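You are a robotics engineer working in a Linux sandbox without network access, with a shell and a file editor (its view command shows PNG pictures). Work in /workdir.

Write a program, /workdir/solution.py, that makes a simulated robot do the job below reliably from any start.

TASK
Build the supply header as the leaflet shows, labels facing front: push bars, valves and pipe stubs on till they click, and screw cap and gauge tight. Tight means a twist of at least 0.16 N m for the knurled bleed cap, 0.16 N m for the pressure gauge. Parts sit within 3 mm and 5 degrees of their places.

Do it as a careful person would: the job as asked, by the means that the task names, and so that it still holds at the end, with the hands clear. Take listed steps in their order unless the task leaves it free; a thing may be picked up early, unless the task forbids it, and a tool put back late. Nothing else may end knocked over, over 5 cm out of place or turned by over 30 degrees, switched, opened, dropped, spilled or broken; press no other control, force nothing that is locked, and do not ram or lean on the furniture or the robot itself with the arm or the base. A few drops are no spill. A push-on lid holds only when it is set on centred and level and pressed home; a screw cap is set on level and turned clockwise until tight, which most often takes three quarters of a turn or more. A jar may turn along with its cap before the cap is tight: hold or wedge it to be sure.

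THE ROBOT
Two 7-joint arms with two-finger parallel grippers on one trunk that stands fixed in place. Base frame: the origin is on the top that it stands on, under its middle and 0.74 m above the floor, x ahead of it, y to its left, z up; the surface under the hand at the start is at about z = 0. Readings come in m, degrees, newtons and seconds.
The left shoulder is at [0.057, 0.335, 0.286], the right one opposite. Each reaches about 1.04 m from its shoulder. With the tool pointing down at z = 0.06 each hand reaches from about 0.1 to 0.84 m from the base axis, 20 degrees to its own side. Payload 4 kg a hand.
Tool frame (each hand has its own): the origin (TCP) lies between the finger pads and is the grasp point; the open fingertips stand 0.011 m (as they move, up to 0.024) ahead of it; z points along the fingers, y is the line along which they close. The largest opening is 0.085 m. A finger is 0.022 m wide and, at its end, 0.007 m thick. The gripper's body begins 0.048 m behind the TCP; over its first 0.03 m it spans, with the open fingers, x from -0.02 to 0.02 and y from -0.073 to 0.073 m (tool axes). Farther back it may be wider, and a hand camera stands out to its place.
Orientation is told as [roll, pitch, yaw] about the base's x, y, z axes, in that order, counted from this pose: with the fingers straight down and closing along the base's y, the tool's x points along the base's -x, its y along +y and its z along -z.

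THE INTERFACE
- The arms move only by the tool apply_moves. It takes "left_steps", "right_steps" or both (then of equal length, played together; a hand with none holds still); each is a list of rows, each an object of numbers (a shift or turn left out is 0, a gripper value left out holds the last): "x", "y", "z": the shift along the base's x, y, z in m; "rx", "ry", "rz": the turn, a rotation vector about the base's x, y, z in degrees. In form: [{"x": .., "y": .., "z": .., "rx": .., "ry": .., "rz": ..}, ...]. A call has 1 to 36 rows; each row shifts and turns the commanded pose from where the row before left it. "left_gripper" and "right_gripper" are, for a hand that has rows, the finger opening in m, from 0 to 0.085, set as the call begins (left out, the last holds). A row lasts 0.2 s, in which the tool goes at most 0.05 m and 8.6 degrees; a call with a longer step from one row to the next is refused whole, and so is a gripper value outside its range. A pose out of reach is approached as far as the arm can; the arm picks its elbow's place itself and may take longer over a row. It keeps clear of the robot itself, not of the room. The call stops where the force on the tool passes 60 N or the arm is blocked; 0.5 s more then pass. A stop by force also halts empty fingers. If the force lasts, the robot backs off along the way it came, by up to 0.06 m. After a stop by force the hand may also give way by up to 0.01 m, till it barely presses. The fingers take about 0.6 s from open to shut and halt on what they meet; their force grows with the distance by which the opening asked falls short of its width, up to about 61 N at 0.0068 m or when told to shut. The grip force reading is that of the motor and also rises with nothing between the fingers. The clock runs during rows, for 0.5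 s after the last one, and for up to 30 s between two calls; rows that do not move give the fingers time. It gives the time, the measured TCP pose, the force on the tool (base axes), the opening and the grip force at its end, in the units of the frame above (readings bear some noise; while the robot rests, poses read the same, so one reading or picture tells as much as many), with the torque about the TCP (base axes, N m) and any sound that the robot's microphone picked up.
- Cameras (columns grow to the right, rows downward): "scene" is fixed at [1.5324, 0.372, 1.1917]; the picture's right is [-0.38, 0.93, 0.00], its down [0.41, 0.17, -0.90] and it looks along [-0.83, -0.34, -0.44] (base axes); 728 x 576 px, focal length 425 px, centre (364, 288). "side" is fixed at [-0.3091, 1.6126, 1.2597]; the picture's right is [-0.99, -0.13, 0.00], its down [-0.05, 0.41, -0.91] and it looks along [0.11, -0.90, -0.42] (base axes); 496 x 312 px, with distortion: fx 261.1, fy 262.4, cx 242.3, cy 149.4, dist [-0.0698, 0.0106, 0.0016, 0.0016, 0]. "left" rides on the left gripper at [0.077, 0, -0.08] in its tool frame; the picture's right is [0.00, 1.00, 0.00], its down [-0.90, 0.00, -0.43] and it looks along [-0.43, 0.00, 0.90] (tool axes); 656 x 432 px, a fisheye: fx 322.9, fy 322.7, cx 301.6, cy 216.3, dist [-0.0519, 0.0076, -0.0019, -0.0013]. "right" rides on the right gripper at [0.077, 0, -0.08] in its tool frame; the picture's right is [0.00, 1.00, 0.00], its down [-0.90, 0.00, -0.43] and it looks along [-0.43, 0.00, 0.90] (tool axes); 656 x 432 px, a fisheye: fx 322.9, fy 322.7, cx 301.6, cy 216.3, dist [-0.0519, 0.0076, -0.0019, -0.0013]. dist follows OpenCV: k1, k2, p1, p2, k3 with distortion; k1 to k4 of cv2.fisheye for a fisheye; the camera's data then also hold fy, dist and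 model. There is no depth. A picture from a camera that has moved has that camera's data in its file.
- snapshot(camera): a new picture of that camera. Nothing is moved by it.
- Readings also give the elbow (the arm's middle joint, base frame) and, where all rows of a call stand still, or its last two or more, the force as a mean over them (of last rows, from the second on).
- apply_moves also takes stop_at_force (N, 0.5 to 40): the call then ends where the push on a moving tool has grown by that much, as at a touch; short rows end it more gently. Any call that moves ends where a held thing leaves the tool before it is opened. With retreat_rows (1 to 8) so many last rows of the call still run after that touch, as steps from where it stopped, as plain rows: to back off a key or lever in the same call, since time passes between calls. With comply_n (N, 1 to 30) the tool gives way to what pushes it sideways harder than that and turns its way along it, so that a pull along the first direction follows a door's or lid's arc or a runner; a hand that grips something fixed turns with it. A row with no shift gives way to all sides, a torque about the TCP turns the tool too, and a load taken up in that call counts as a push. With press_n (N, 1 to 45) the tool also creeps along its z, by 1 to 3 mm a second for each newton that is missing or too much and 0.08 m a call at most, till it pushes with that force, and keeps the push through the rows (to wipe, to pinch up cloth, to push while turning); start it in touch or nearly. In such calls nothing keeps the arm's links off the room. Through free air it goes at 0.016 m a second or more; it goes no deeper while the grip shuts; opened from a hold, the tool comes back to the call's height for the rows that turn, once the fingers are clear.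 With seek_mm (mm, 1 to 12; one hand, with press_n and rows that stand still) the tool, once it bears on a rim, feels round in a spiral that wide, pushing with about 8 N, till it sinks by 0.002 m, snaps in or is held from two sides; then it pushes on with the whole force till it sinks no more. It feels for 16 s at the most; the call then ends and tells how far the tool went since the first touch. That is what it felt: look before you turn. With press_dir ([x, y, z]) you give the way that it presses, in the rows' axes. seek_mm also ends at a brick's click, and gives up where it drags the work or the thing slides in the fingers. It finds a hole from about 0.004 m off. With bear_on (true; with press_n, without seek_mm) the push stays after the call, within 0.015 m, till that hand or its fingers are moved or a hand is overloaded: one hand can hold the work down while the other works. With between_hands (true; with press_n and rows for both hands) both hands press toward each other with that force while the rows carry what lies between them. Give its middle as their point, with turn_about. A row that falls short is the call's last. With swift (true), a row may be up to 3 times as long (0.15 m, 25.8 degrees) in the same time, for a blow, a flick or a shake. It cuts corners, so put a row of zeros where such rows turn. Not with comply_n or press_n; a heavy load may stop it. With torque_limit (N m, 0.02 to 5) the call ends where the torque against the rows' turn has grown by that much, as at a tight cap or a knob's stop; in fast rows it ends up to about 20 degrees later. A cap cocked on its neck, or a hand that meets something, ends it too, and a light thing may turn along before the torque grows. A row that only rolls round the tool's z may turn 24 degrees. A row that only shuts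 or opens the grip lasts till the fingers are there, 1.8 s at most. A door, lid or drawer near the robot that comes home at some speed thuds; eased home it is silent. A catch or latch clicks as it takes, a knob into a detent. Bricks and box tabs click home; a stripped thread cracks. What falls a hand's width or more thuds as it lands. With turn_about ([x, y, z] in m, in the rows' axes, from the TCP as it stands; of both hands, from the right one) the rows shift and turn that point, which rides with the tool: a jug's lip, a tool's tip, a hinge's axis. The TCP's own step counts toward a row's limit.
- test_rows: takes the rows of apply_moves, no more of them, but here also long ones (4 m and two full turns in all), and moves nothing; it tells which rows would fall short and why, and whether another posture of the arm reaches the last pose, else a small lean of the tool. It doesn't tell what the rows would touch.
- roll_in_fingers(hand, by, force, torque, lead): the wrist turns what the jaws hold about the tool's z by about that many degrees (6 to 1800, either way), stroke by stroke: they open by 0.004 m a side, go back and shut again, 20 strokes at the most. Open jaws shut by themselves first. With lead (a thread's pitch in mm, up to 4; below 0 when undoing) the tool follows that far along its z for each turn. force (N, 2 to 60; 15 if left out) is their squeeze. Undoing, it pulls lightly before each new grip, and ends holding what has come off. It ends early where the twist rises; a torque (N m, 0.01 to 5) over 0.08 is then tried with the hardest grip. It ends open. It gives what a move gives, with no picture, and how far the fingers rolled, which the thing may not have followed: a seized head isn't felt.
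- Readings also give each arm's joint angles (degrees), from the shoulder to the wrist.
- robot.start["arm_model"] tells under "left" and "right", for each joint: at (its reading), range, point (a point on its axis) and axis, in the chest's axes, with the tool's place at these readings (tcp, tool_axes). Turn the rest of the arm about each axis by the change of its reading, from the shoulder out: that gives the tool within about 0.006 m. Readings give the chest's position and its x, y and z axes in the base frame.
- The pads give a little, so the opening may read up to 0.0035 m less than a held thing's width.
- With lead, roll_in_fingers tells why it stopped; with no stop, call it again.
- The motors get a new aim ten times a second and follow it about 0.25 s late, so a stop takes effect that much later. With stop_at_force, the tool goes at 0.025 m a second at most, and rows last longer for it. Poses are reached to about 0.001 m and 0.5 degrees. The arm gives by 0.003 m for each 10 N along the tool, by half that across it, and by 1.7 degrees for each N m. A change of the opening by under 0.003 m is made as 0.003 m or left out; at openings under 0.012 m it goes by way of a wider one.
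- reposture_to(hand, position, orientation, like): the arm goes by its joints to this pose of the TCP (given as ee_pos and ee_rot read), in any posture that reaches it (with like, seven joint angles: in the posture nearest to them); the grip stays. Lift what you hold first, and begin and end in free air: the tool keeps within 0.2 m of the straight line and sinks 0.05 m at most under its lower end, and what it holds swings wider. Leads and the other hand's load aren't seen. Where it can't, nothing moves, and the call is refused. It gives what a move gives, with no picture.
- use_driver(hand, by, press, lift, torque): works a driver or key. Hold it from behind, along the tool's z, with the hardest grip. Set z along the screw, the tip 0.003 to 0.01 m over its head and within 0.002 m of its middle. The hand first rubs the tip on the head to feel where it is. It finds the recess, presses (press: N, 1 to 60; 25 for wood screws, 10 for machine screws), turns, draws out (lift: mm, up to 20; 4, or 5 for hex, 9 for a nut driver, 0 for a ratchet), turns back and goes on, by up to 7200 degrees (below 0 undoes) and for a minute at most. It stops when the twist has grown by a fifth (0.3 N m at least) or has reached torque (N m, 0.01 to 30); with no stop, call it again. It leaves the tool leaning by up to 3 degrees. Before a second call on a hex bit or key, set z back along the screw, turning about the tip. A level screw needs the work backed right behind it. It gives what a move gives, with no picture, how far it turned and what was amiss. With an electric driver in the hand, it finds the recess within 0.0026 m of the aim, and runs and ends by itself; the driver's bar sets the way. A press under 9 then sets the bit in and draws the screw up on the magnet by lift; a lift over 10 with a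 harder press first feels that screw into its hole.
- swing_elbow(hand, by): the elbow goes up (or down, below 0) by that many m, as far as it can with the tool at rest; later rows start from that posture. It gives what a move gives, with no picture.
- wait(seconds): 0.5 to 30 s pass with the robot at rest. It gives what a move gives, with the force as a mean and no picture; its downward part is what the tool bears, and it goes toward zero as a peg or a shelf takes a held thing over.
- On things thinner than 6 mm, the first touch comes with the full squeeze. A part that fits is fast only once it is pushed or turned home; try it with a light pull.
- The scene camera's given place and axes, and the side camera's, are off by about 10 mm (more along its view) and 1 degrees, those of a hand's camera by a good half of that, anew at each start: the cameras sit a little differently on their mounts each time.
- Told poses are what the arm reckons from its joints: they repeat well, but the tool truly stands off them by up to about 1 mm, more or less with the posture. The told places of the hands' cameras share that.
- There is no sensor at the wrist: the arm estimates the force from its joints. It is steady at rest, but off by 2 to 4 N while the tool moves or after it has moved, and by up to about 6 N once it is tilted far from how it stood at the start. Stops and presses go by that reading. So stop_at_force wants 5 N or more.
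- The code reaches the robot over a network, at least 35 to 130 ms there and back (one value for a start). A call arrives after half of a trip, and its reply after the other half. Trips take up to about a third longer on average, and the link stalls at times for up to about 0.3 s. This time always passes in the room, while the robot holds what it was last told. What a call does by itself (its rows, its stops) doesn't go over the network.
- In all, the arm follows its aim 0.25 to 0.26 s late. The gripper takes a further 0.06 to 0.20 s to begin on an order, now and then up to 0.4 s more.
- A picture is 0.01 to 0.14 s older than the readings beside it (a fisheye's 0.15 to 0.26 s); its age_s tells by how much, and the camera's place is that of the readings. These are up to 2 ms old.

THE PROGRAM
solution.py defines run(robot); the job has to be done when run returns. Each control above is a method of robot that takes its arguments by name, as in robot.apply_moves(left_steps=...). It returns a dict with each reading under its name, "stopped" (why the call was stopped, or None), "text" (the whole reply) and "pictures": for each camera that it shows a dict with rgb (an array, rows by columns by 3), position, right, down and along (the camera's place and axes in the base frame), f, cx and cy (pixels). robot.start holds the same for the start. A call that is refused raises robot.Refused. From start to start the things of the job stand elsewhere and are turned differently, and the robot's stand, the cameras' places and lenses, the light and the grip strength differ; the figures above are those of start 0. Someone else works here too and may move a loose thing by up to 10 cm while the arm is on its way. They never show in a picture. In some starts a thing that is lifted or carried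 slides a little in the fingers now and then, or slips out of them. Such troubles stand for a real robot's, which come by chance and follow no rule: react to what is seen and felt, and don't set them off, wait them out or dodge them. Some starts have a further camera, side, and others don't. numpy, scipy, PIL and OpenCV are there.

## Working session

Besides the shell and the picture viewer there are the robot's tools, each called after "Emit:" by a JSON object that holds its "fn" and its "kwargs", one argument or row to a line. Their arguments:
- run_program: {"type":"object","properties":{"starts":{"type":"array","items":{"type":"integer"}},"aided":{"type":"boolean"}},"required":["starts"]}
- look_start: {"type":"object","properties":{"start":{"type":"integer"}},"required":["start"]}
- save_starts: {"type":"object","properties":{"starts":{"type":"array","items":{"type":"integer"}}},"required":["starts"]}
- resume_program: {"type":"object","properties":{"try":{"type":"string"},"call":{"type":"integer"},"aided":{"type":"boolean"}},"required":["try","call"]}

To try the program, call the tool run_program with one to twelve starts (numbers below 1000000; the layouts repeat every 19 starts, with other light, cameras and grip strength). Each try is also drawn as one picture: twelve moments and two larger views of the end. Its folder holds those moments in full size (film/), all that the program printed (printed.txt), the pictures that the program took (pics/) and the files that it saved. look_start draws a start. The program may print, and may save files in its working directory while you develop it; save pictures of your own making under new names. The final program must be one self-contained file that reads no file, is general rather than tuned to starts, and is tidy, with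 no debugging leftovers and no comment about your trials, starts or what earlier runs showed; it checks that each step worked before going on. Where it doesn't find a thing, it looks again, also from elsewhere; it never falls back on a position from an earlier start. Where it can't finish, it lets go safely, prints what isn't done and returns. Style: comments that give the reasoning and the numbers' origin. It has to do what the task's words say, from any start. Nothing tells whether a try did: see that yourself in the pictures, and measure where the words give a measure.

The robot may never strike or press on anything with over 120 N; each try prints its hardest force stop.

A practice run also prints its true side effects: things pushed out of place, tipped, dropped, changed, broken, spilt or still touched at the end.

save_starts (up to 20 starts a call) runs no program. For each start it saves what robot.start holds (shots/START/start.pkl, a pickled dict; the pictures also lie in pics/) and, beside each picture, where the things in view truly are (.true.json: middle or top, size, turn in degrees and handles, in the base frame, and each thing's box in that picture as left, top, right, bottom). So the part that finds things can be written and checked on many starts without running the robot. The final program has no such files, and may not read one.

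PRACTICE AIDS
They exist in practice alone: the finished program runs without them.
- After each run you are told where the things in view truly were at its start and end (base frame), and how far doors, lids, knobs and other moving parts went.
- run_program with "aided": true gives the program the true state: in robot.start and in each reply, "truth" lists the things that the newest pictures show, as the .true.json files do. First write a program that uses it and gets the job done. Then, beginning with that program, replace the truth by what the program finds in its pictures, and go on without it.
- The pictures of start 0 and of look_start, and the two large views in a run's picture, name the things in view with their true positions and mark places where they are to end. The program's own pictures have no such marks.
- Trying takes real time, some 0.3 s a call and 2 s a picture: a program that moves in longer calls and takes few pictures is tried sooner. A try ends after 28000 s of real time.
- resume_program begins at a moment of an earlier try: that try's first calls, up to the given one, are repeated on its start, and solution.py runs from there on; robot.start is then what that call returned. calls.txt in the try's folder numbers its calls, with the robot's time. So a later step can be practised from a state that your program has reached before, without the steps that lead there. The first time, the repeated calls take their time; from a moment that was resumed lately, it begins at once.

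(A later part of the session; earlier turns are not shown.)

```bash
cd /workdir; cat src/p3_vision.py; cat src/p4_search.py
```

```text
# ----------------------------------------------------------------------------------------------
# Pictures, and fitting shapes to their edges
# ----------------------------------------------------------------------------------------------

COLOURS = [
    (GREY, 2.34, (0.0, 0.0, 0.06), (0.02, 0.02, 0.11)),
    (GREY, 0.66, (0.01, -0.02, -0.44), (0.02, 0.02, 0.16)),
    (WOOD, 0.59, (0.11, -0.2, 0.32), (0.04, 0.02, 0.1)),
    (WOOD, 0.59, (0.19, -0.28, 0.03), (0.02, 0.03, 0.19)),
    (WOOD, 0.32, (0.24, -0.34, -0.31), (0.02, 0.03, 0.29)),
    (BRASS, 0.42, (0.26, -0.68, -0.47), (0.02, 0.05, 0.24)),
    (BRASS, 0.29, (0.21, -0.52, -0.6), (0.03, 0.09, 0.27)),
    (BRASS, 0.24, (0.32, -0.78, -0.68), (0.03, 0.07, 0.21)),
    (BRASS, 0.06, (0.04, -0.21, 0.4), (0.04, 0.17, 0.12)),
    (COPPER, 0.26, (0.63, -0.54, -0.83), (0.06, 0.09, 0.15)),
    (COPPER, 0.04, (0.43, -0.37, -0.11), (0.08, 0.06, 0.21)),
    (RED, 0.35, (1.09, -0.13, -1.03), (0.16, 0.05, 0.4)),
    (RED, 0.34, (0.84, -0.31, -0.83), (0.17, 0.06, 0.2)),
    (RED, 0.31, (0.82, -0.06, -0.42), (0.14, 0.03, 0.2)),
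    (BLUE, 0.38, (-0.19, 0.39, -0.41), (0.05, 0.05, 0.32)),
    (BLUE, 0.33, (-0.39, 0.56, -0.84), (0.1, 0.09, 0.45)),
    (BLUE, 0.28, (0.04, 0.17, -0.75), (0.08, 0.1, 0.21)),
    (BLACK, 0.41, (0.04, -0.01, -0.42), (0.02, 0.02, 0.32)),
    (BLACK, 0.29, (0.07, -0.03, -1.14), (0.03, 0.03, 0.16)),
    (WHITE, 0.3, (0.03, -0.04, 0.41), (0.03, 0.02, 0.15)),
]


def hues(rgb, grey):
    """Log ratios red : green and blue : green, and log brightness, with the table as neutral."""
    red, green, blue = np.moveaxis(np.log(rgb / grey + 0.06), -1, 0)
    return np.stack([red - green, blue - green, (red + green + blue) / 3], axis=-1)


class View:
    """One picture of a hand's fisheye camera."""

    def __init__(self, picture, arm):
        self.arm = arm
        self.image = cv2.GaussianBlur(picture["rgb"].astype(np.float32), (0, 0), 0.6)
        axes = np.transpose([picture["right"], picture["down"], picture["along"]])
        self.told = shift(picture["position"])
        self.told[:3, :3] = Rotation.from_matrix(axes).as_matrix()
        self.focal = np.array([picture["f"], picture.get("fy", picture["f"])])
        self.centre = np.array([picture["cx"], picture["cy"]])
        self.lens = np.r_[np.asarray(picture["dist"])[::-1], 1.0]
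        self.hand = [Thing(hand_shape(round(arm.opening / MM)), arm.pose)]
        self.place()

    def place(self):
        """Takes over the latest estimate of how the camera sits on the hand."""
        self.pose = self.told @ stepped(np.eye(4), self.arm.mount)
        self.clear = ~self.covered(self.hand, 3)

    def pixels(self, points):
        local = carry(inverse(self.pose), points)
        aside = np.hypot(local[..., 0], local[..., 1]) + 1e-12
        off_axis = np.arctan2(aside, local[..., 2])
        scale = off_axis * np.polyval(self.lens, np.minimum(off_axis, 1.2) ** 2) / aside
        return local[..., :2] * scale[..., None] * self.focal + self.centre

    def shows(self, pixels):
        """Inside the frame and inside the lens's circle, which darkens from about 1.03 focal lengths."""
        size = np.array(self.image.shape[1::-1])
        return (((pixels > 2) & (pixels < size - 3)).all(axis=-1)
                & (np.linalg.norm((pixels - self.centre) / self.focal, axis=-1) < 1.0))

    def covered(self, things, grow):
        """The pixels that these things cover, with a border of so many pixels."""
        mask = np.zeros(self.image.shape[:2], np.uint8)
        for thing in things:
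            for solid in thing.shape.solids:
                points = carry(thing.pose, solid.points)
                ahead = (points - self.pose[:3, 3]) @ self.pose[:3, 2] > 0.02
                if ahead.any():
                    cv2.fillConvexPoly(mask, cv2.convexHull(np.int32(self.pixels(points[ahead]) + 0.5)), 1)
        return cv2.dilate(mask, np.ones((2 * grow + 1,) * 2, np.uint8)) > 0

    def find(self, points):
        """Row and column of the points that are neither out of the picture nor behind the hand."""
        pixels = self.pixels(points)
        seen = self.shows(pixels)
        columns, rows = np.int32(pixels[seen] + 0.5).T
        clear = self.clear[rows, columns]
        seen[seen] = clear
        return seen, (rows[clear], columns[clear])

    def colours(self, rgb):
        """How likely these pixel values are of each colour."""
        features = hues(rgb, self.arm.grey).astype(np.float32)
        odds = np.zeros(rgb.shape[:-1] + (8,), np.float32)
        for colour, weight, mean, spread in COLOURS:
            distance = (((features - np.float32(mean)) / np.float32(spread)) ** 2).sum(axis=-1)
            odds[..., colour] += weight / np.prod(spread) * (1 + distance / 6) ** -4.5
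        odds[rgb.min(axis=-1) > 235] = np.eye(8)[WHITE]     # overexposed, so the ratios mean nothing
        return odds / odds.sum(axis=-1, keepdims=True)

    def outline(self, thing, others):
        """Where the thing should show an edge between two colours.

        Gives the points, the shift in space that moves each one outward by a pixel, the colours
        inside and outside, and the solids that they belong to.
        """
        eye = self.pose[:3, 3]
        local_eye = carry(inverse(thing.pose), eye)
        found = []
        for index, solid in enumerate(thing.shape.solids):
            sight = solid.points - local_eye
            facing = np.einsum("nfk,nk->nf", solid.faces, sight)
            rim = facing[:, 0] * facing[:, 1] < 0
            out = np.cross(sight[rim], solid.along[rim])
            out *= np.sign(np.einsum("nfk,nk->n", solid.faces[rim], out))[:, None]
            # An edge that points at the camera is too short in the picture to be found.
            clear = np.linalg.norm(out, axis=1) > 0.15 * np.linalg.norm(sight[rim], axis=1)
            found.append(np.c_[solid.points[rim], out, np.full((rim.sum(), 2), (solid.colour, index))][clear])
        found = np.vstack(found)
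        points = carry(thing.pose, found[:, :3])
        seen = self.shows(self.pixels(points))
        found, points = found[seen], points[seen]
        distance = np.linalg.norm(points - eye, axis=1, keepdims=True)
        out = found[:, 3:6] @ thing.pose[:3, :3].T
        out *= distance / self.focal[0] / np.linalg.norm(out, axis=1, keepdims=True)
        rays = np.vstack([points + k * out - eye for k in (-0.3, -1.6, 0.3, 1.6)])
        rays /= np.linalg.norm(rays, axis=1, keepdims=True)
        depth, colour = (values.reshape(4, -1) for values in cast([thing] + others + self.hand, eye, rays))
        keep = ((colour[:2] == found[:, 6]).all(axis=0) & (colour[2] == colour[3]) & (colour[2] != colour[0])
                & (depth[0] > distance[:, 0] - 4 * MM) & (depth[3] > distance[:, 0] - 8 * MM))
        return points[keep], out[keep], colour[0, keep], colour[3, keep], found[keep, 7].astype(int)

    def edges(self, thing, others, reach):
        """Looks for the outline within so many pixels: points, outward steps, offsets and strengths."""
        points, out, inner, outer, _ = self.outline(thing, others)
        if not len(points):
            return points, out, np.zeros(0), np.zeros(0)
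        steps = np.arange(-2 * int(reach) - 6, 2 * int(reach) + 7) / 2
        start = self.pixels(points)
        lines = (start[:, None] + steps[:, None] * (self.pixels(points + out) - start)[:, None]).astype(np.float32)
        rgb = cv2.remap(self.image, lines[..., 0], lines[..., 1], cv2.INTER_LINEAR)
        odds, each = self.colours(rgb), np.arange(len(points))
        # The right colours 1 to 3 pixels to either side tell an edge from shadows and highlights ...
        side = ndimage.uniform_filter1d(odds[each, :, inner] - odds[each, :, outer], 5, axis=1)
        contrast = np.clip(side[:, 2:-10] - side[:, 10:-2], 0, None) / 2
        # ... and the steepest change of the pixel values tells where exactly it lies.
        slope = np.linalg.norm(rgb[:, 2:] - rgb[:, :-2], axis=2)[:, 4:-4]
        peak = (slope[:, 1:-1] >= slope[:, :-2]) & (slope[:, 1:-1] > slope[:, 2:])
        strength = contrast * peak * slope[:, 1:-1] / (slope[:, 1:-1] + 8)
        best = np.argmax(strength / (1 + (steps[6:-6] / reach) ** 2), axis=1)
        before, at, after = (slope[each, best + k] for k in range(3))
        fine = np.clip((after - before) / (2 * (2 * at - before - after) + 1e-6), -0.5, 0.5)
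        return points, out, steps[6 + best] + fine / 2, strength[each, best]


def solve_step(rows, offsets, weights, slack, drift, scale):
    """The change of the unknowns that meets the edges best, by reweighted least squares.

    An edge counts less from scale pixels off. The unknowns, which have changed by drift so far,
    are held near their first values with the standard deviations in slack.
    """
    step = np.zeros(len(slack))
    for _ in range(6):
        # Neighbouring edge points err alike, so each is taken as no better than one pixel.
        weighted = rows.T * weights / (1 + ((offsets - rows @ step) / scale) ** 2)
        step = np.linalg.solve(weighted @ rows + np.diag(slack ** -2.0), weighted @ offsets - drift / slack ** 2)
    return step


def fit(thing, others, views, slack, reaches=(8, 4, 2), frame=None):
    """Moves a thing onto its edges in the pictures, and tells which share of them it then meets.

    The slack (three in mm, three in degrees) is how far it may be off, in the axes and about the
    origin of the frame; left out, these are the base's axes at the thing's middle.
    """
    slack = np.r_[np.multiply(slack[:3], MM), np.radians(slack[3:])] + 1e-6
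    frame = shift(thing.middle) if frame is None else frame
    first, drift = thing.pose, np.zeros(6)
    for reach in reaches:
        points, out, offsets, strengths = map(np.concatenate, zip(*(view.edges(thing, others, reach) for view in views)))
        across = out / (out ** 2).sum(axis=1, keepdims=True) @ frame[:3, :3]
        rows = np.c_[across, np.cross(carry(inverse(frame), points) - drift[:3], across)]
        step = solve_step(rows, offsets, strengths, slack, drift, reach / 3)
        drift += step
        thing.pose = frame @ stepped(np.eye(4), drift) @ inverse(frame) @ first
    return np.sum((strengths > 0.12) & (np.abs(offsets - rows @ step) < 1.2)) / (len(points) + 10)


def calibrate(things, views, reaches):
    """Fits the cameras' mounts together with the places and yaws of things that rest on the table."""
    arms = list(dict.fromkeys(view.arm for view in views))
    slack = np.r_[np.tile(np.r_[[5 * MM] * 3, [np.radians(0.6)] * 3], len(arms)),
                  np.tile([10 * MM, 10 * MM, np.radians(5)], len(things))]
    for reach in reaches:
        blocks = []
        for view, (index, thing) in itertools.product(views, enumerate(things)):
            points, out, offsets, strengths = view.edges(thing, [t for t in things if t is not thing], reach)
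            across = out / (out ** 2).sum(axis=1, keepdims=True)
            rows = np.zeros((len(points), len(slack)))
            column, own = 6 * arms.index(view.arm), across @ view.told[:3, :3]
            rows[:, column:column + 6] = -np.c_[own, np.cross((points - view.pose[:3, 3]) @ view.told[:3, :3], own)]
            column = 6 * len(arms) + 3 * index
            rows[:, column:column + 3] = np.c_[across[:, :2], np.cross(points - thing.middle, across)[:, 2]]
            blocks.append((rows, offsets, strengths))
        drift = np.r_[np.ravel([arm.mount for arm in arms]), np.zeros(3 * len(things))]
        step = solve_step(*map(np.concatenate, zip(*blocks)), slack, drift, reach / 3)
        for arm, change in zip(arms, step.reshape(-1, 3)[:2 * len(arms)].reshape(-1, 6)):
            arm.mount = arm.mount + change
        for view in views:
            view.place()
        for thing, (x, y, yaw) in zip(things, step[6 * len(arms):].reshape(-1, 3)):
            thing.pose = shift(thing.middle + [x, y, 0]) @ spin(yaw * UP) @ shift(-thing.middle) @ thing.pose


# ----------------------------------------------------------------------------------------------
# Finding things in a set of pictures
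# ----------------------------------------------------------------------------------------------

TALLEST = 0.28      # the leaflet's height
UNSEEN = 0.15       # anything else that no camera sees past; the neighbours' kits are 0.11 m high at most


def lattice(low, high, step):
    return np.stack(np.meshgrid(*(np.arange(a, b, step) for a, b in zip(low, high)), indexing="ij"), axis=-1)


def balance(views):
    """Learns how each camera shows the grey table, which fills most of the space before the robot."""
    ground = lattice((0.1, -0.3, 0), (0.46, 0.8, MM), 0.01).reshape(-1, 3)
    for arm in {view.arm for view in views}:
        rgb = np.vstack([view.image[view.find(ground)[1]] for view in views if view.arm is arm])
        tint = hues(rgb, np.median(rgb, axis=0))[:, :2]
        plain = np.linalg.norm(tint - np.median(tint, axis=0), axis=1) < 0.08
        arm.grey = np.percentile(rgb[plain], 60, axis=0)     # above the median, because of the shadows


@functools.cache
def template(kind, rest):
    """What a cloud holds round a thing that rests in this way.

    Gives a few points well inside it and then, for all its colours together and for each mark,
    points with the share of twelve eyes above it that would see these colours along their rays.
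    """
    thing = Thing(kind.shape, kind.rests[rest])
    top = Thing(Shape([block((-300, 300), (-300, 300), (-30, 0), GREY)]), np.eye(4))
    low, high = thing.corners.min(axis=0) * [1, 1, 0], thing.corners.max(axis=0)
    points = lattice(low - [0.012, 0.012, -0.002], high + [0.012, 0.012, 0.005], (np.prod(high - low) / 4000) ** (1 / 3)).reshape(-1, 3)
    points = np.random.default_rng(0).permutation(points)
    seen = []
    for azimuth in range(0, 360, 30):
        eye = carry(turn("z", azimuth), np.array([0.25 if azimuth % 60 else 0.1, 0, 0.3]))
        seen.append(cast([thing, top], eye, (points - eye) / np.linalg.norm(points - eye, axis=1, keepdims=True))[1])
    samples = []
    for colours in [kind.colours] + [[mark] for mark in kind.marks]:
        share = np.isin(seen, colours).mean(axis=0)
        chosen = np.flatnonzero(share > 0 if samples else share >= 0)[:400]
        samples.append((colours, points[chosen], share[chosen]))
    return points[np.isin(seen, kind.colours).all(axis=0)][:24], samples


class Cloud:
    """For each cell of space over the table: the share of the pictures that show each colour there.

    A colour that all the pictures agree on belongs to a thing at that very place, whereas the prints
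    on the leaflet and all else behind a cell differ from one picture to the next.
    """

    def __init__(self, views, low, high, step):
        self.low, self.step = np.array(low), step
        self.points = lattice(low, high, step)
        self.shares = np.zeros(self.points.shape[:3] + (8,), np.float32)
        count = np.zeros(self.points.shape[:3], np.float32)
        for view in views:
            seen, where = view.find(self.points)
            # Far and slanting views say less: their weight halves at 0.35 m.
            weight = 1 / (1 + (np.linalg.norm(self.points[seen] - view.pose[:3, 3], axis=1) / 0.35) ** 4)
            self.shares[seen] += cv2.blur(view.colours(view.image), (3, 3))[where] * np.float32(weight)[:, None]
            count[seen] += weight
        self.shares /= count[..., None] + 0.1

    def cells(self, points):
        index = np.int32((points - self.low) / self.step + 0.5)
        return tuple(np.clip(index[..., k], 0, self.shares.shape[k] - 1) for k in range(3))

    def guesses(self, kind, rest, spots):
        """The best distinct poses for this rest on any of these spots, each with a likeness up to 1."""
        inside, samples = template(kind, rest)
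        layers = [self.shares[..., colours].sum(axis=-1) for colours, _, _ in samples]
        spots = spots[layers[0][self.cells(spots + inside.mean(axis=0) * UP)] > 0.35]
        yaws = kind.yaws[:1] if kind.round and abs(kind.rests[rest][2, 2]) > 0.9 else kind.yaws
        found = []
        for yaw in yaws:
            spun = turn("z", yaw)
            places = spots[(layers[0][self.cells(spots[:, None] + carry(spun, inside))] > 0.35).mean(axis=1) > 0.75]
            likeness = np.ones(len(places))
            for layer, (_, points, share) in zip(layers, samples):
                there = layer[self.cells(places[:, None] + carry(spun, points))]
                if layer is layers[0]:
                    # The share has to fall off round the thing too, which it doesn't on a wide surface.
                    there, share = there - there.mean(axis=1, keepdims=True), share - share.mean()
                    likeness *= 2 * there @ share / ((there ** 2).sum(axis=1) + share @ share)
                else:
                    # How much of a mark shows depends on the views, so only its pattern counts.
                    likeness *= np.sqrt((there @ share + 1) / (np.linalg.norm(there, axis=1) * np.linalg.norm(share) + 3))
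            found.append(np.c_[likeness, places, np.full(len(places), yaw)])
        found, best = np.vstack(found), []
        while len(found) and len(best) < 16:
            top = found[np.argmax(found[:, 0])]
            best.append((top[0], Part(kind, shift(top[1:4]) @ turn("z", top[4]) @ kind.rests[rest])))
            found = found[(np.linalg.norm(found[:, 1:3] - top[1:3], axis=1) > 0.015)
                          | (np.abs(wrapped(found[:, 4] - top[4])) > 50)]
        return best


def nearest_views(views, thing, count):
    showing = [view for view in views if view.find(thing.middle[None])[0][0]]
    return sorted(showing, key=lambda view: np.linalg.norm(view.pose[:3, 3] - thing.middle))[:count]


def agreement(part, others, views):
    """How well (0 to 1) the pictures show a part's colours where it would have them, and only there."""
    samples = template(part.kind, 0)[1]
    points = carry(part.pose @ inverse(part.kind.rests[0]), np.vstack([points for _, points, _ in samples]))
    drawn, shown = [np.zeros((0, 8))], [np.zeros((0, 8))]
    for view in views:
        seen, where = view.find(points)
        rays = points[seen] - view.pose[:3, 3]
        rays /= np.linalg.norm(rays, axis=1, keepdims=True)
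        (depth, colour), (other_depth, other_colour) = (cast(group, view.pose[:3, 3], rays) for group in ([part], others))
        # Where something else of like colour shows instead, the pixel says nothing about this part.
        telling = (depth < other_depth) | ~np.isin(other_colour, part.kind.colours)
        drawn.append(np.eye(8)[np.where(depth < other_depth, colour, GREY)[telling]])
        shown.append(view.colours(view.image[where][telling]))
    drawn, shown, overlaps = np.vstack(drawn), np.vstack(shown), []
    for colours, _, _ in samples:
        due, there = (pixels[:, colours].sum(axis=1) for pixels in (drawn, shown))
        # A twentieth of the pixels are put down to the wrong colour, so a hidden mark tells nothing.
        doubt = 8 + 0.05 * drawn[:, part.kind.colours].sum()
        overlaps.append((2 * due @ there + doubt) / (due.sum() + there.sum() + doubt + 2))
    return np.prod(overlaps) ** (1 / len(overlaps))


def search(cloud, views, wanted, known):
    """Finds parts of one shape, apart from the known things; the wanted kinds are listed as often as they occur."""
    spots = cloud.points[:, :, 0].reshape(-1, 3).copy()
    spots[:, 2] = Relief(known).under(spots)
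    # The board and the rack stand on the table; a part may also be on one of them.
    spots = spots[spots[:, 2] < (MM if wanted[0] in BASES else 0.025)]
    guesses = [guess for kind in dict.fromkeys(wanted) for rest in range(len(kind.rests))
               for guess in cloud.guesses(kind, rest, spots)]
    guesses = [part for likeness, part in sorted(guesses, key=lambda guess: -guess[0]) if likeness > 0.25]
    found, misses = [], 0
    while len(found) < len(wanted) and misses < 6:
        guesses = [part for part in guesses if nearest_views(views, part, 1)
                   and not any(part.overlaps(other) for other in known + found
                               if (other.kind in BASES) == (part.kind in BASES))]
        if not guesses:
            break
        # The best guess and its rivals for the same place are each fitted; the pictures then decide.
        rivals = [part for part in guesses if part.overlaps(guesses[0])][:8]
        near = nearest_views(views, rivals[0], 6)
        edges = np.array([fit(part, known + found, near, (6, 6, 0, 0, 0, 12)) for part in rivals])
        colours = np.array([agreement(part, known + found, near) for part in rivals])
        best = np.argmax(colours ** 2 * edges)
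        P('   ', rivals[best].kind.name, best, np.round([colours[best], edges[best]], 2), rivals[best].middle.round(3), rivals[best].pose[2, :3].round(1))
        # True parts rate over 0.6 in both, look-alikes meet a quarter of the edges at most. The board
        # is looked for before the cameras are calibrated, when few edges can meet.
        if colours[best] > 0.5 and (edges[best] > 0.4 or wanted[0] is BOARD):
            found.append(rivals[best])
        else:
            guesses, misses = [part for part in guesses if part not in rivals], misses + 1
    if len(set(wanted)) > 1 and found:
        # Red and blue are dealt out together, which also settles a bar that lies on its label.
        likeness = [[agreement(Part(kind, part.pose), known, nearest_views(views, part, 6)) for kind in wanted]
                    for part in found]
        found = [Part(wanted[j], found[i].pose) for i, j in zip(*linear_sum_assignment(likeness, maximize=True))]
    return found


class Relief:
    """How high things stand over each cell of the table: whatever is above that can come straight down."""

    CORNER, CELL, SIZE = np.array([-0.3, -0.9]), 2 * MM, (620, 1100)

    def __init__(self, things, others=0.0):
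        heights = np.zeros(self.SIZE, np.float32)
        solids = [carry(thing.pose, solid.corners) for thing in things for solid in thing.shape.solids]
        for corners in sorted(solids, key=lambda corners: corners[:, 2].max()):
            outline = cv2.convexHull(np.int32(16 * (corners[:, 1::-1] - self.CORNER[::-1]) / self.CELL))
            cv2.fillConvexPoly(heights, outline, float(corners[:, 2].max()), shift=4)
        self.maps = {0: np.maximum(heights, others)}

    def under(self, points, margin=0):
        """The height under each point, with all things grown by so many mm sideways and a third of that up."""
        if margin not in self.maps:
            disc = cv2.getStructuringElement(cv2.MORPH_ELLIPSE, (margin + 1, margin + 1))
            self.maps[margin] = cv2.dilate(self.maps[0] + np.float32(self.maps[0] > 0) * (margin / 3 * MM), disc)
        cells = np.clip(np.int32((points[..., :2] - self.CORNER) / self.CELL + 0.5), 0, np.subtract(self.SIZE, 1))
        return self.maps[margin][cells[..., 0], cells[..., 1]]

    def gap(self, points, margin):
        """By how much these points clear everything within so many mm of them."""
        return np.min(points[:, 2] - self.under(points, margin))


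def carve(views, known):
    """The heights, cell by cell of a relief, of all that is not known: the leaflet, a neighbour's things.

    Space is free wherever a camera looks through it at the bare table. A spot of the table counts as
    bare only if it is grey from most sides, as one picture alone may take a shaded sheet for it.
    """
    step = 4 * Relief.CELL
    ground = lattice((*Relief.CORNER, 0), (*(Relief.CORNER + np.multiply(Relief.SIZE, Relief.CELL) - MM), MM), step)[:, :, 0]
    plain, votes = [], np.zeros(ground.shape[:2] + (3,))
    for view in views:
        colours = cv2.blur(view.colours(view.image), (3, 3))
        plain.append((colours[..., GREY] > 0.4) | view.covered(known, 3))
        seen, where = view.find(ground)
        weight = 1 / (1 + (np.linalg.norm(ground[seen] - view.pose[:3, 3], axis=1) / 0.45) ** 4)
        votes[seen] += weight[:, None] * np.c_[plain[-1][where], colours[where][:, WHITE], np.ones(len(weight))]
    bare, white = votes[..., 0] > 0.55 * votes[..., 2] + 0.05, votes[..., 1] / (votes[..., 2] + 0.01)
    # A leaflet hides all the table behind it, but leans back by 29 degrees from its foot. It is white
    # but for its prints, which a closing by 25 cells (0.2 m) takes in.
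    leaflet = ndimage.maximum_filter(ndimage.grey_closing(ndimage.uniform_filter(white, 9), (9, 25)) > 0.12, 9)
    heights, rise = np.zeros(bare.shape), np.zeros(bare.shape[1])
    for row in range(len(bare)):
        rise = np.where(bare[row], 0, rise + step / np.tan(np.radians(29)))
        heights[row] = np.where(leaflet[row], np.minimum(rise, TALLEST), UNSEEN * ~bare[row])
    for z in np.arange(step, TALLEST, step):
        cells = np.argwhere(heights > z)
        points = ground[tuple(cells.T)] + z * UP
        for view, grey in zip(views, plain):
            eye = view.pose[:3, 3]
            seen, where = view.find(points)
            behind = eye + (points[seen] - eye) * eye[2] / max(eye[2] - z, MM)
            behind = np.clip(np.int32((behind[:, :2] - Relief.CORNER) / step + 0.5), 0, np.subtract(bare.shape, 1))
            heights[tuple(cells[seen][grey[where] & bare[tuple(behind.T)]].T)] = z
    # One step high is a seam or a shadow. What is left gets a step more all round, for the coarse cells.
    heights = ndimage.maximum_filter(np.where(heights > step, heights + step, 0), 2)
    return np.float32(heights.repeat(4, axis=0).repeat(4, axis=1))
```

```bash
cd /workdir; for s in 114 117 121 124 126 130; do echo == $s; grep -v -E "^ *[0-9.]+     [a-z]" runs/015_start$s/log.txt | cut -c1-220; done
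```

```text
== 114
  63.0 survey 17 [('blue valve', [0.129, 0.563, 0.012])]
  63.0 blue valve left cost 30.1 from [0.129, 0.563, 0.012] lean 45/45 yaw 15/-60 w 36 tip 25 to [0.45, 0.62, 0.01] up 0
 110.9   locate 0.81 0.9 (0.5 0.4 -0.1|-0.0 -0.0 0.0) true(0.4 -1.4 0.3|yaw 0.0 tilt 91/90)
 115.5   grip (-0.3 0.2 0.8|0.0 0.1 0.0) 0.6
 118.1 TROUBLE left arm: stopped in row 4 (left hand): the held thing left the tool; the commanded pose is now the measured one
 125.4 real 709
== 117
  60.0 survey 17 [('blue valve', [0.214, 0.532, 0.012])]
  60.0 blue valve left cost 16.9 from [0.214, 0.532, 0.012] lean 30/60 yaw 107/52 w 36 tip 28 to [0.21, 0.3, 0.02] up 1
  94.5   locate 0.86 0.87 (-0.2 0.3 -0.1|0.0 0.0 0.2) true(-0.2 -0.3 0.2|yaw 0.0 tilt 91/90)
  99.5   grip (-0.3 0.4 0.8|0.3 0.1 0.4) 0.3
 102.9 TROUBLE left arm: no way to [0.199 0.286 0.088]
 109.0   hand col 0.89 loose 0.84 (-0.1 0.5 0.4|-0.1 -0.4 -0.3) true(0.1 -0.6 0.3|yaw 0.0 tilt 91/90)
 111.7   down (-0.1 0.3 0.0|-0.2 -0.1 -0.1) [ 0.7 -3.4  2.1]
 124.7 real 716
== 121
  62.7 survey 17 [('blue valve', [0.128, 0.467, 0.012]), ('blue valve', [0.132, 0.589, 0.012])]
  62.7 blue valve right cost 16.5 from [0.128, 0.467, 0.012] lean 30/60 yaw 113/-128 w 36 tip 28 to [0.29, 0.34, 0.02] up 1
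 104.9 TROUBLE right arm: no way to [0.134 0.456 0.108]
 106.6 real 696
== 124
  77.3 survey 17 [('blue bar', [0.425, -0.047, 0.013])]
  77.3 blue bar left cost 4.6 from [0.425, -0.047, 0.013] lean 20/45 yaw 10/10 w 15 tip 42 TIP [0.4, -0.05, 0.0] up 1
 109.6 TROUBLE left arm: a pose was out of reach
 110.7 real 763
== 126
  65.8 survey 17 [('red valve', [0.313, 0.473, 0.012]), ('blue valve', [0.111, 0.464, 0.012])]
  65.8 red valve left cost 17.4 from [0.313, 0.473, 0.012] lean 30/60 yaw -58/112 w 36 tip 28 to [0.43, 0.62, 0.0] up 1
 106.8   locate 0.81 0.91 (0.3 1.0 0.1|-0.0 -0.0 0.1) true(-0.4 -2.0 0.1|yaw 0.0 tilt 91/90)
 112.2   grip (-0.0 -0.5 -0.5|0.0 0.0 0.3) 0.1
 129.8   hand col 0.90 loose 0.76 (-0.6 0.1 -0.4|0.0 -0.8 0.2) true(0.2 -0.1 -1.4|yaw 4.3 tilt 1/0)
 132.6   down (0.5 0.3 1.2|-0.2 -0.1 -0.0) [-0.6  1.2  1.9]
 135.4 red valve left cost 0.9 from [0.43, 0.62, 0.027] lean 0/0 yaw -150/30 w 27 tip 17 seat
 142.1   locate 0.9 0.94 (0.3 0.2 0.0|0.0 -0.0 4.2) true(0.7 0.1 -0.0|yaw -0.2 tilt 0/0)
 147.2   grip (-0.8 0.1 0.2|0.2 0.2 -0.1) -0.1
 150.7   hand col 0.95 loose 0.79 (0.3 0.6 -0.3|0.1 0.2 0.3) true(0.5 -0.6 0.3|yaw -0.2 tilt 0/0)
 153.0   down (0.4 0.1 -0.1|0.2 -0.5 -0.1) [0.7 0.9 2. ]
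 155.8 blue valve left cost 27.1 from [0.111, 0.464, 0.012] lean 30/30 yaw -80/90 w 36 tip 26 to [0.31, 0.31, 0.03] up 0
 165.5   locate 0.87 0.91 (1.1 0.2 -0.1|0.0 -0.0 -1.0) true(0.1 -0.2 0.2|yaw 0.0 tilt 91/90)
 170.0   grip (0.3 0.7 -0.5|0.3 0.2 0.0) 0.1
 179.8   hand col 0.79 loose 0.68 (-0.2 -0.3 -0.9|-0.1 0.9 -0.2) true(0.4 0.3 0.1|yaw 0.0 tilt 91/90)
 182.4   down (0.5 0.3 -0.1|0.0 -0.2 -0.1) [-0.7  1.3 -0.9]
 185.2 blue valve left cost 14.4 from [0.31, 0.34, 0.03] lean 45/45 yaw -90/52 w 36 tip 29 to [0.21, 0.26, 0.02] up 1
 198.0   locate 0.87 0.91 (1.6 2.8 0.2|-0.0 0.0 -0.1) true(-1.7 -2.2 -0.1|yaw 0.0 tilt 91/90)
 204.0   grip (-0.2 0.7 0.3|0.1 0.1 -0.3) 0.8
 218.7 TROUBLE the blue valve is not in the fingers as it should be
 232.8 real 1018
== 130
  67.5 survey 17 [('red valve', [0.342, 0.518, 0.012])]
  67.5 red valve left cost 18.2 from [0.342, 0.518, 0.012] lean 0/0 yaw 9/-120 w 36 tip 27 to [0.32, 0.52, 0.01] up 0
 110.2   locate 0.85 0.92 (0.0 0.3 -0.1|-0.0 -0.0 0.1) true(0.4 -1.2 0.2|yaw 0.0 tilt 91/90)
 115.4   grip (0.2 0.2 1.1|-0.1 0.2 -0.3) 0.3
 122.6   hand col 0.92 loose 0.80 (-0.1 0.7 0.3|0.1 -1.2 0.5) true(0.8 -0.4 0.0|yaw 0.0 tilt 91/90)
 125.8   down (-0.3 0.2 -0.1|-0.0 -0.2 -0.0) [-0.6 -0.8  4.5]
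 129.8 red valve left cost 11.4 from [0.33, 0.54, 0.012] lean 45/45 yaw -120/82 w 36 tip 29 to [0.33, 0.54, 0.0] up 1
 137.2 TROUBLE left arm: no way to [0.339 0.557 0.107]
 141.3 real 781
```

```bash
cd /workdir; cat dev/tail.py; cat /tmp/t16.py; cat dev/lib.py
```

```text
_run=run
def run(robot):
    global SPY
    SPY=Spy(robot)
    try: _run(SPY)
    finally:
        pickle.dump(REC,open('rec.pkl','wb')); P('real',round(time.time()-T0))
exec(open('/workdir/dev/lib.py').read())
if len(sys.argv)==1:
  for k in (BAR[RED],VALVE[RED],STUB[RED],CAP,GAUGE): print(k.name,len(grasps(k)),sum(g.firm for g in grasps(k)),sorted({round(g.width*1e3,1) for g in grasps(k)}),len(grasps(k)[0].hand.skin))
  for t in (45,52,58,70,-45,-70): print(t,[(g.clear,round(g.width*1e3,1)) for g in spigot_grasps(BAR[RED],t)])
for f in sys.argv[1:]:
    B,V,T=loadbench(f); t0=time.time(); b=B.board.pose
    bar={h:b@shift(ROWS[h]*MM,0,.024) for h in ROWS}
    steps=[(BAR[h],bar[h]) for h in ROWS]+[(GAUGE,bar[BLUE]@shift(0,-.083,.0315)),(CAP,bar[RED]@shift(0,-.083,.0315))]
    for h in ROWS: steps+=[(VALVE[h],bar[h]@shift(0,y*MM,.031)) for y in SPIGOTS[::-1]]+[(STUB[h],bar[h]@shift(0,y*MM,.0656)) for y in SPIGOTS[::-1]]
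    o=[]
    for k,seat in steps:
        for i in range(5):
            try: m=choose_move(k,seat,B)
            except Trouble as e: o.append('!!'+str(e)); break
            m.part.pose=m.goal
            for a in B.arms: a.parked=a is not m.arm
            l=[round(angle(t[:3,2],-UP)) for t in (m.tools[0],m.tools[-1])]
            tip=carry(m.grasp.pose,np.array([0,0,.024]))[2]*1e3
            o.append(f"{k.name.split()[-1][0]}{m.arm.name[0].upper()}{m.cost:.0f}"+(f"/{l[0]}" if l[0] else '')+(f"t{tip:.0f}" if k in VALVE.values() else '')+('' if m.how==FIT else f"/{l[1]}{'->' if m.how==SET_DOWN else '=TIP>'}{(m.part.middle*100).round().astype(int).tolist()}".replace(' ','')))
            if m.how==FIT: B.loose.remove(m.part); B.fitted.append(m.part); break
    print(f[-3:],round(b[1,3],2),round(time.time()-t0),' '.join(o),flush=True)
import sys,pickle,time,glob,json
sys.path.insert(0,'/workdir/dev')
import cam as oldcam
for f in sorted(glob.glob('/workdir/src/p[0-9]*.py')): exec(compile(open(f).read(),f,'exec'))
exec(open('/workdir/dev/dims.py').read())
class FakeArm:
    def __init__(s,name,mount): s.name=name; s.mount=np.array(mount,float); s.grey=None; s.pose=np.eye(4); s.opening=.085
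def save(n,im): cv2.imwrite(n,np.clip(im,0,255).astype(np.uint8)[...,::-1])
def cropv(v,P,size,n=330):
    d=np.asarray(P)-v.pose[:3,3]; d/=np.linalg.norm(d); ex=np.cross(d,[0,0,1.]); ex/=np.linalg.norm(ex); ey=np.cross(d,ex)
    a,b=np.meshgrid(*[((np.arange(n)+.5)/n-.5)*size]*2)
    uv=v.pixels(P+a[...,None]*ex+b[...,None]*ey).astype(np.float32)
    im=np.clip(cv2.remap(v.image,uv[...,0],uv[...,1],cv2.INTER_CUBIC),0,255).astype(np.uint8)
    eye=v.pose[:3,3]
    def to(Q):
        r=Q-eye; r=r*(np.linalg.norm(P-eye)/(r@d))[:,None]+eye-P
        return (np.c_[r@ex,r@ey]/size+.5)*n-.5
    return im,to
def dots(im,uv,c):
    for p in uv: cv2.circle(im,tuple(int(x) for x in np.round(p*16)),12,c,-1,cv2.LINE_AA,4)
def allrays(v,step=1):
    H,W=v.image.shape[:2]; uv=np.stack(np.meshgrid(np.arange(0,W,step),np.arange(0,H,step)),-1).astype(float)
    a=(uv-v.centre)/v.focal; d=np.linalg.norm(a,axis=-1)+1e-9; t=d.copy()
    for i in range(12): t=d/np.polyval(v.lens,np.minimum(t,1.2)**2)
    return uv,np.concatenate([a*(np.sin(t)/d)[...,None],np.cos(t)[...,None]],-1)@v.pose[:3,:3].T
PAL=[(128,128,128),(225,190,140),(200,170,0),(255,110,0),(230,0,40),(0,60,255),(0,0,0),(0,220,220)]
def scatter(D,name,n=2500):
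    im=np.full((700,1500,3),255,np.uint8)
    def A(d): return np.c_[(d[:,0]+1.2)/3.2*740,690-(d[:,1]+2)/3.4*690]
    def B(d): return np.c_[760+(d[:,0]-d[:,1]+2)/4.8*740,690-(d[:,2]+2.6)/3.4*690]
    for t in np.arange(-2.5,3,.5):
        x=int((t+1.2)/3.2*740); y=int(690-(t+2)/3.4*690)
        if 0<=x<740: im[:,x]=225; cv2.putText(im,str(t),(x,695),0,.4,(0,0,0))
        if 0<=y<700: im[y,:740]=225; cv2.putText(im,str(t),(0,y),0,.4,(0,0,0))
        x=int(760+(t+2)/4.8*740); y=int(690-(t+2.6)/3.4*690)
        if 760<=x<1500: im[:,x]=225; cv2.putText(im,str(t),(x,695),0,.4,(0,0,0))
        if 0<=y<700: im[y,760:]=225; cv2.putText(im,str(t),(760,y),0,.4,(0,0,0))
    for k,d in D.items():
        d=d[np.random.permutation(len(d))[:n]]; dots(im,A(d),PAL[k]); dots(im,B(d),PAL[k])
    save(name,im)
def P(*a): pass
def loadsurvey(n,run='011'):
    d=pickle.load(open(f'/workdir/runs/{run}_start{n}/log.pkl','rb')); arms={k:FakeArm(k,np.zeros(6)) for k in('left','right')}; V=[]
    for e in d['views']:
        a=arms[e['hand']]; a.pose=e['pose']; a.opening=e['opening']; V.append(View(e['pic'],a))
    return V,arms,d['start']['truth']
def kindof(n):
    c=RED if ('red' in n or 'hot' in n) else BLUE
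    return BAR[c] if 'bar' in n else VALVE[c] if 'valve' in n else STUB[c] if 'stub' in n else CAP if 'cap' in n else GAUGE
def compare(parts,T):
    out=[]
    for t in T:
        k=kindof(t['name']); c=[p for p in parts if p.kind is k]
        if not c: out.append(k.name+' MISSING'); continue
        p=min(c,key=lambda p:np.linalg.norm(p.middle-t['centre'])); e=(p.middle-t['centre'])*1e3
        tilt=angle(p.pose[:3,2],UP); dy=0 if k.round or t['tilt']>5 else wrapped(heading(p.pose[:3,0])-90-t['yaw'])
        out.append((k.name,np.abs(e[:2]).max().round(1),round(dy,1),round(tilt-t['tilt'])))
    return out
def loadrec(folder):
    rec=pickle.load(open(folder+'/rec.pkl','rb'))
    class Rb: start=rec[0]['start']
    arms={k:Arm(Rb,k) for k in('right','left')}; V=[]
    files=sorted(f for f in glob.glob(folder+'/pics/*.png') if '/000_' not in f); es=[e for e in rec[1:] if 'pic' in e]
    for e,f in zip(es,files):
        a=arms[e['hand']]; a.read(e['reply']); assert e['hand'] in f
        v=View(dict(e['pic'],rgb=cv2.imread(f)[...,::-1]),a); v.n=e['n']; v.truth=e['truth']; V.append(v)
    return V,arms,rec[0]['truth'],rec
KINDS={k.name:k for k in [BOARD,RACK,CAP,GAUGE,*BAR.values(),*VALVE.values(),*STUB.values()]}
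def loadany(f):
    V,arms,T,rec=loadrec(f) if int(f[5:8])>11 else (*loadsurvey(int(f[-3:])),0)
    d=pickle.load(open(f+'/found.pkl','rb'))
    for k,a in arms.items(): a.mount=d['mount'][k]; a.grey=d['grey'][k]
    for v in V: v.place()
    return V,arms,T,[Part(KINDS[n],p) for n,p in d['parts'] if n in KINDS]
def truerack(T):
    S=[t for t in T if 'stub' in t['name']]; return shift(*np.mean([t['centre'][:2] for t in S],0),0)@turn('z',S[0]['yaw']+90)
def trueparts(T,found):
    out=[p for p in found if p.kind is BOARD]
    for t in T:
        k=kindof(t['name'])
        if t['tilt']<5: out.append(Part(k,shift(*t['centre'][:2],0)@turn('z',t['yaw']+90)@k.rests[0]))
        else: out+=[p for p in found if p.kind is k and np.linalg.norm(p.middle-t['centre'])<.004]
    return out
def errors(*a): return ''
def loadbench(f):
    V,arms,T,found=loadany(f); rec=pickle.load(open(f+'/rec.pkl','rb'))
    class Rb: start=rec[0]['start']
    B=Bench(Rb); B.board=found[0]; B.loose=found[1:]; B.clutter=pickle.load(open(f+'/found.pkl','rb'))['H']
    return B,V,T
```

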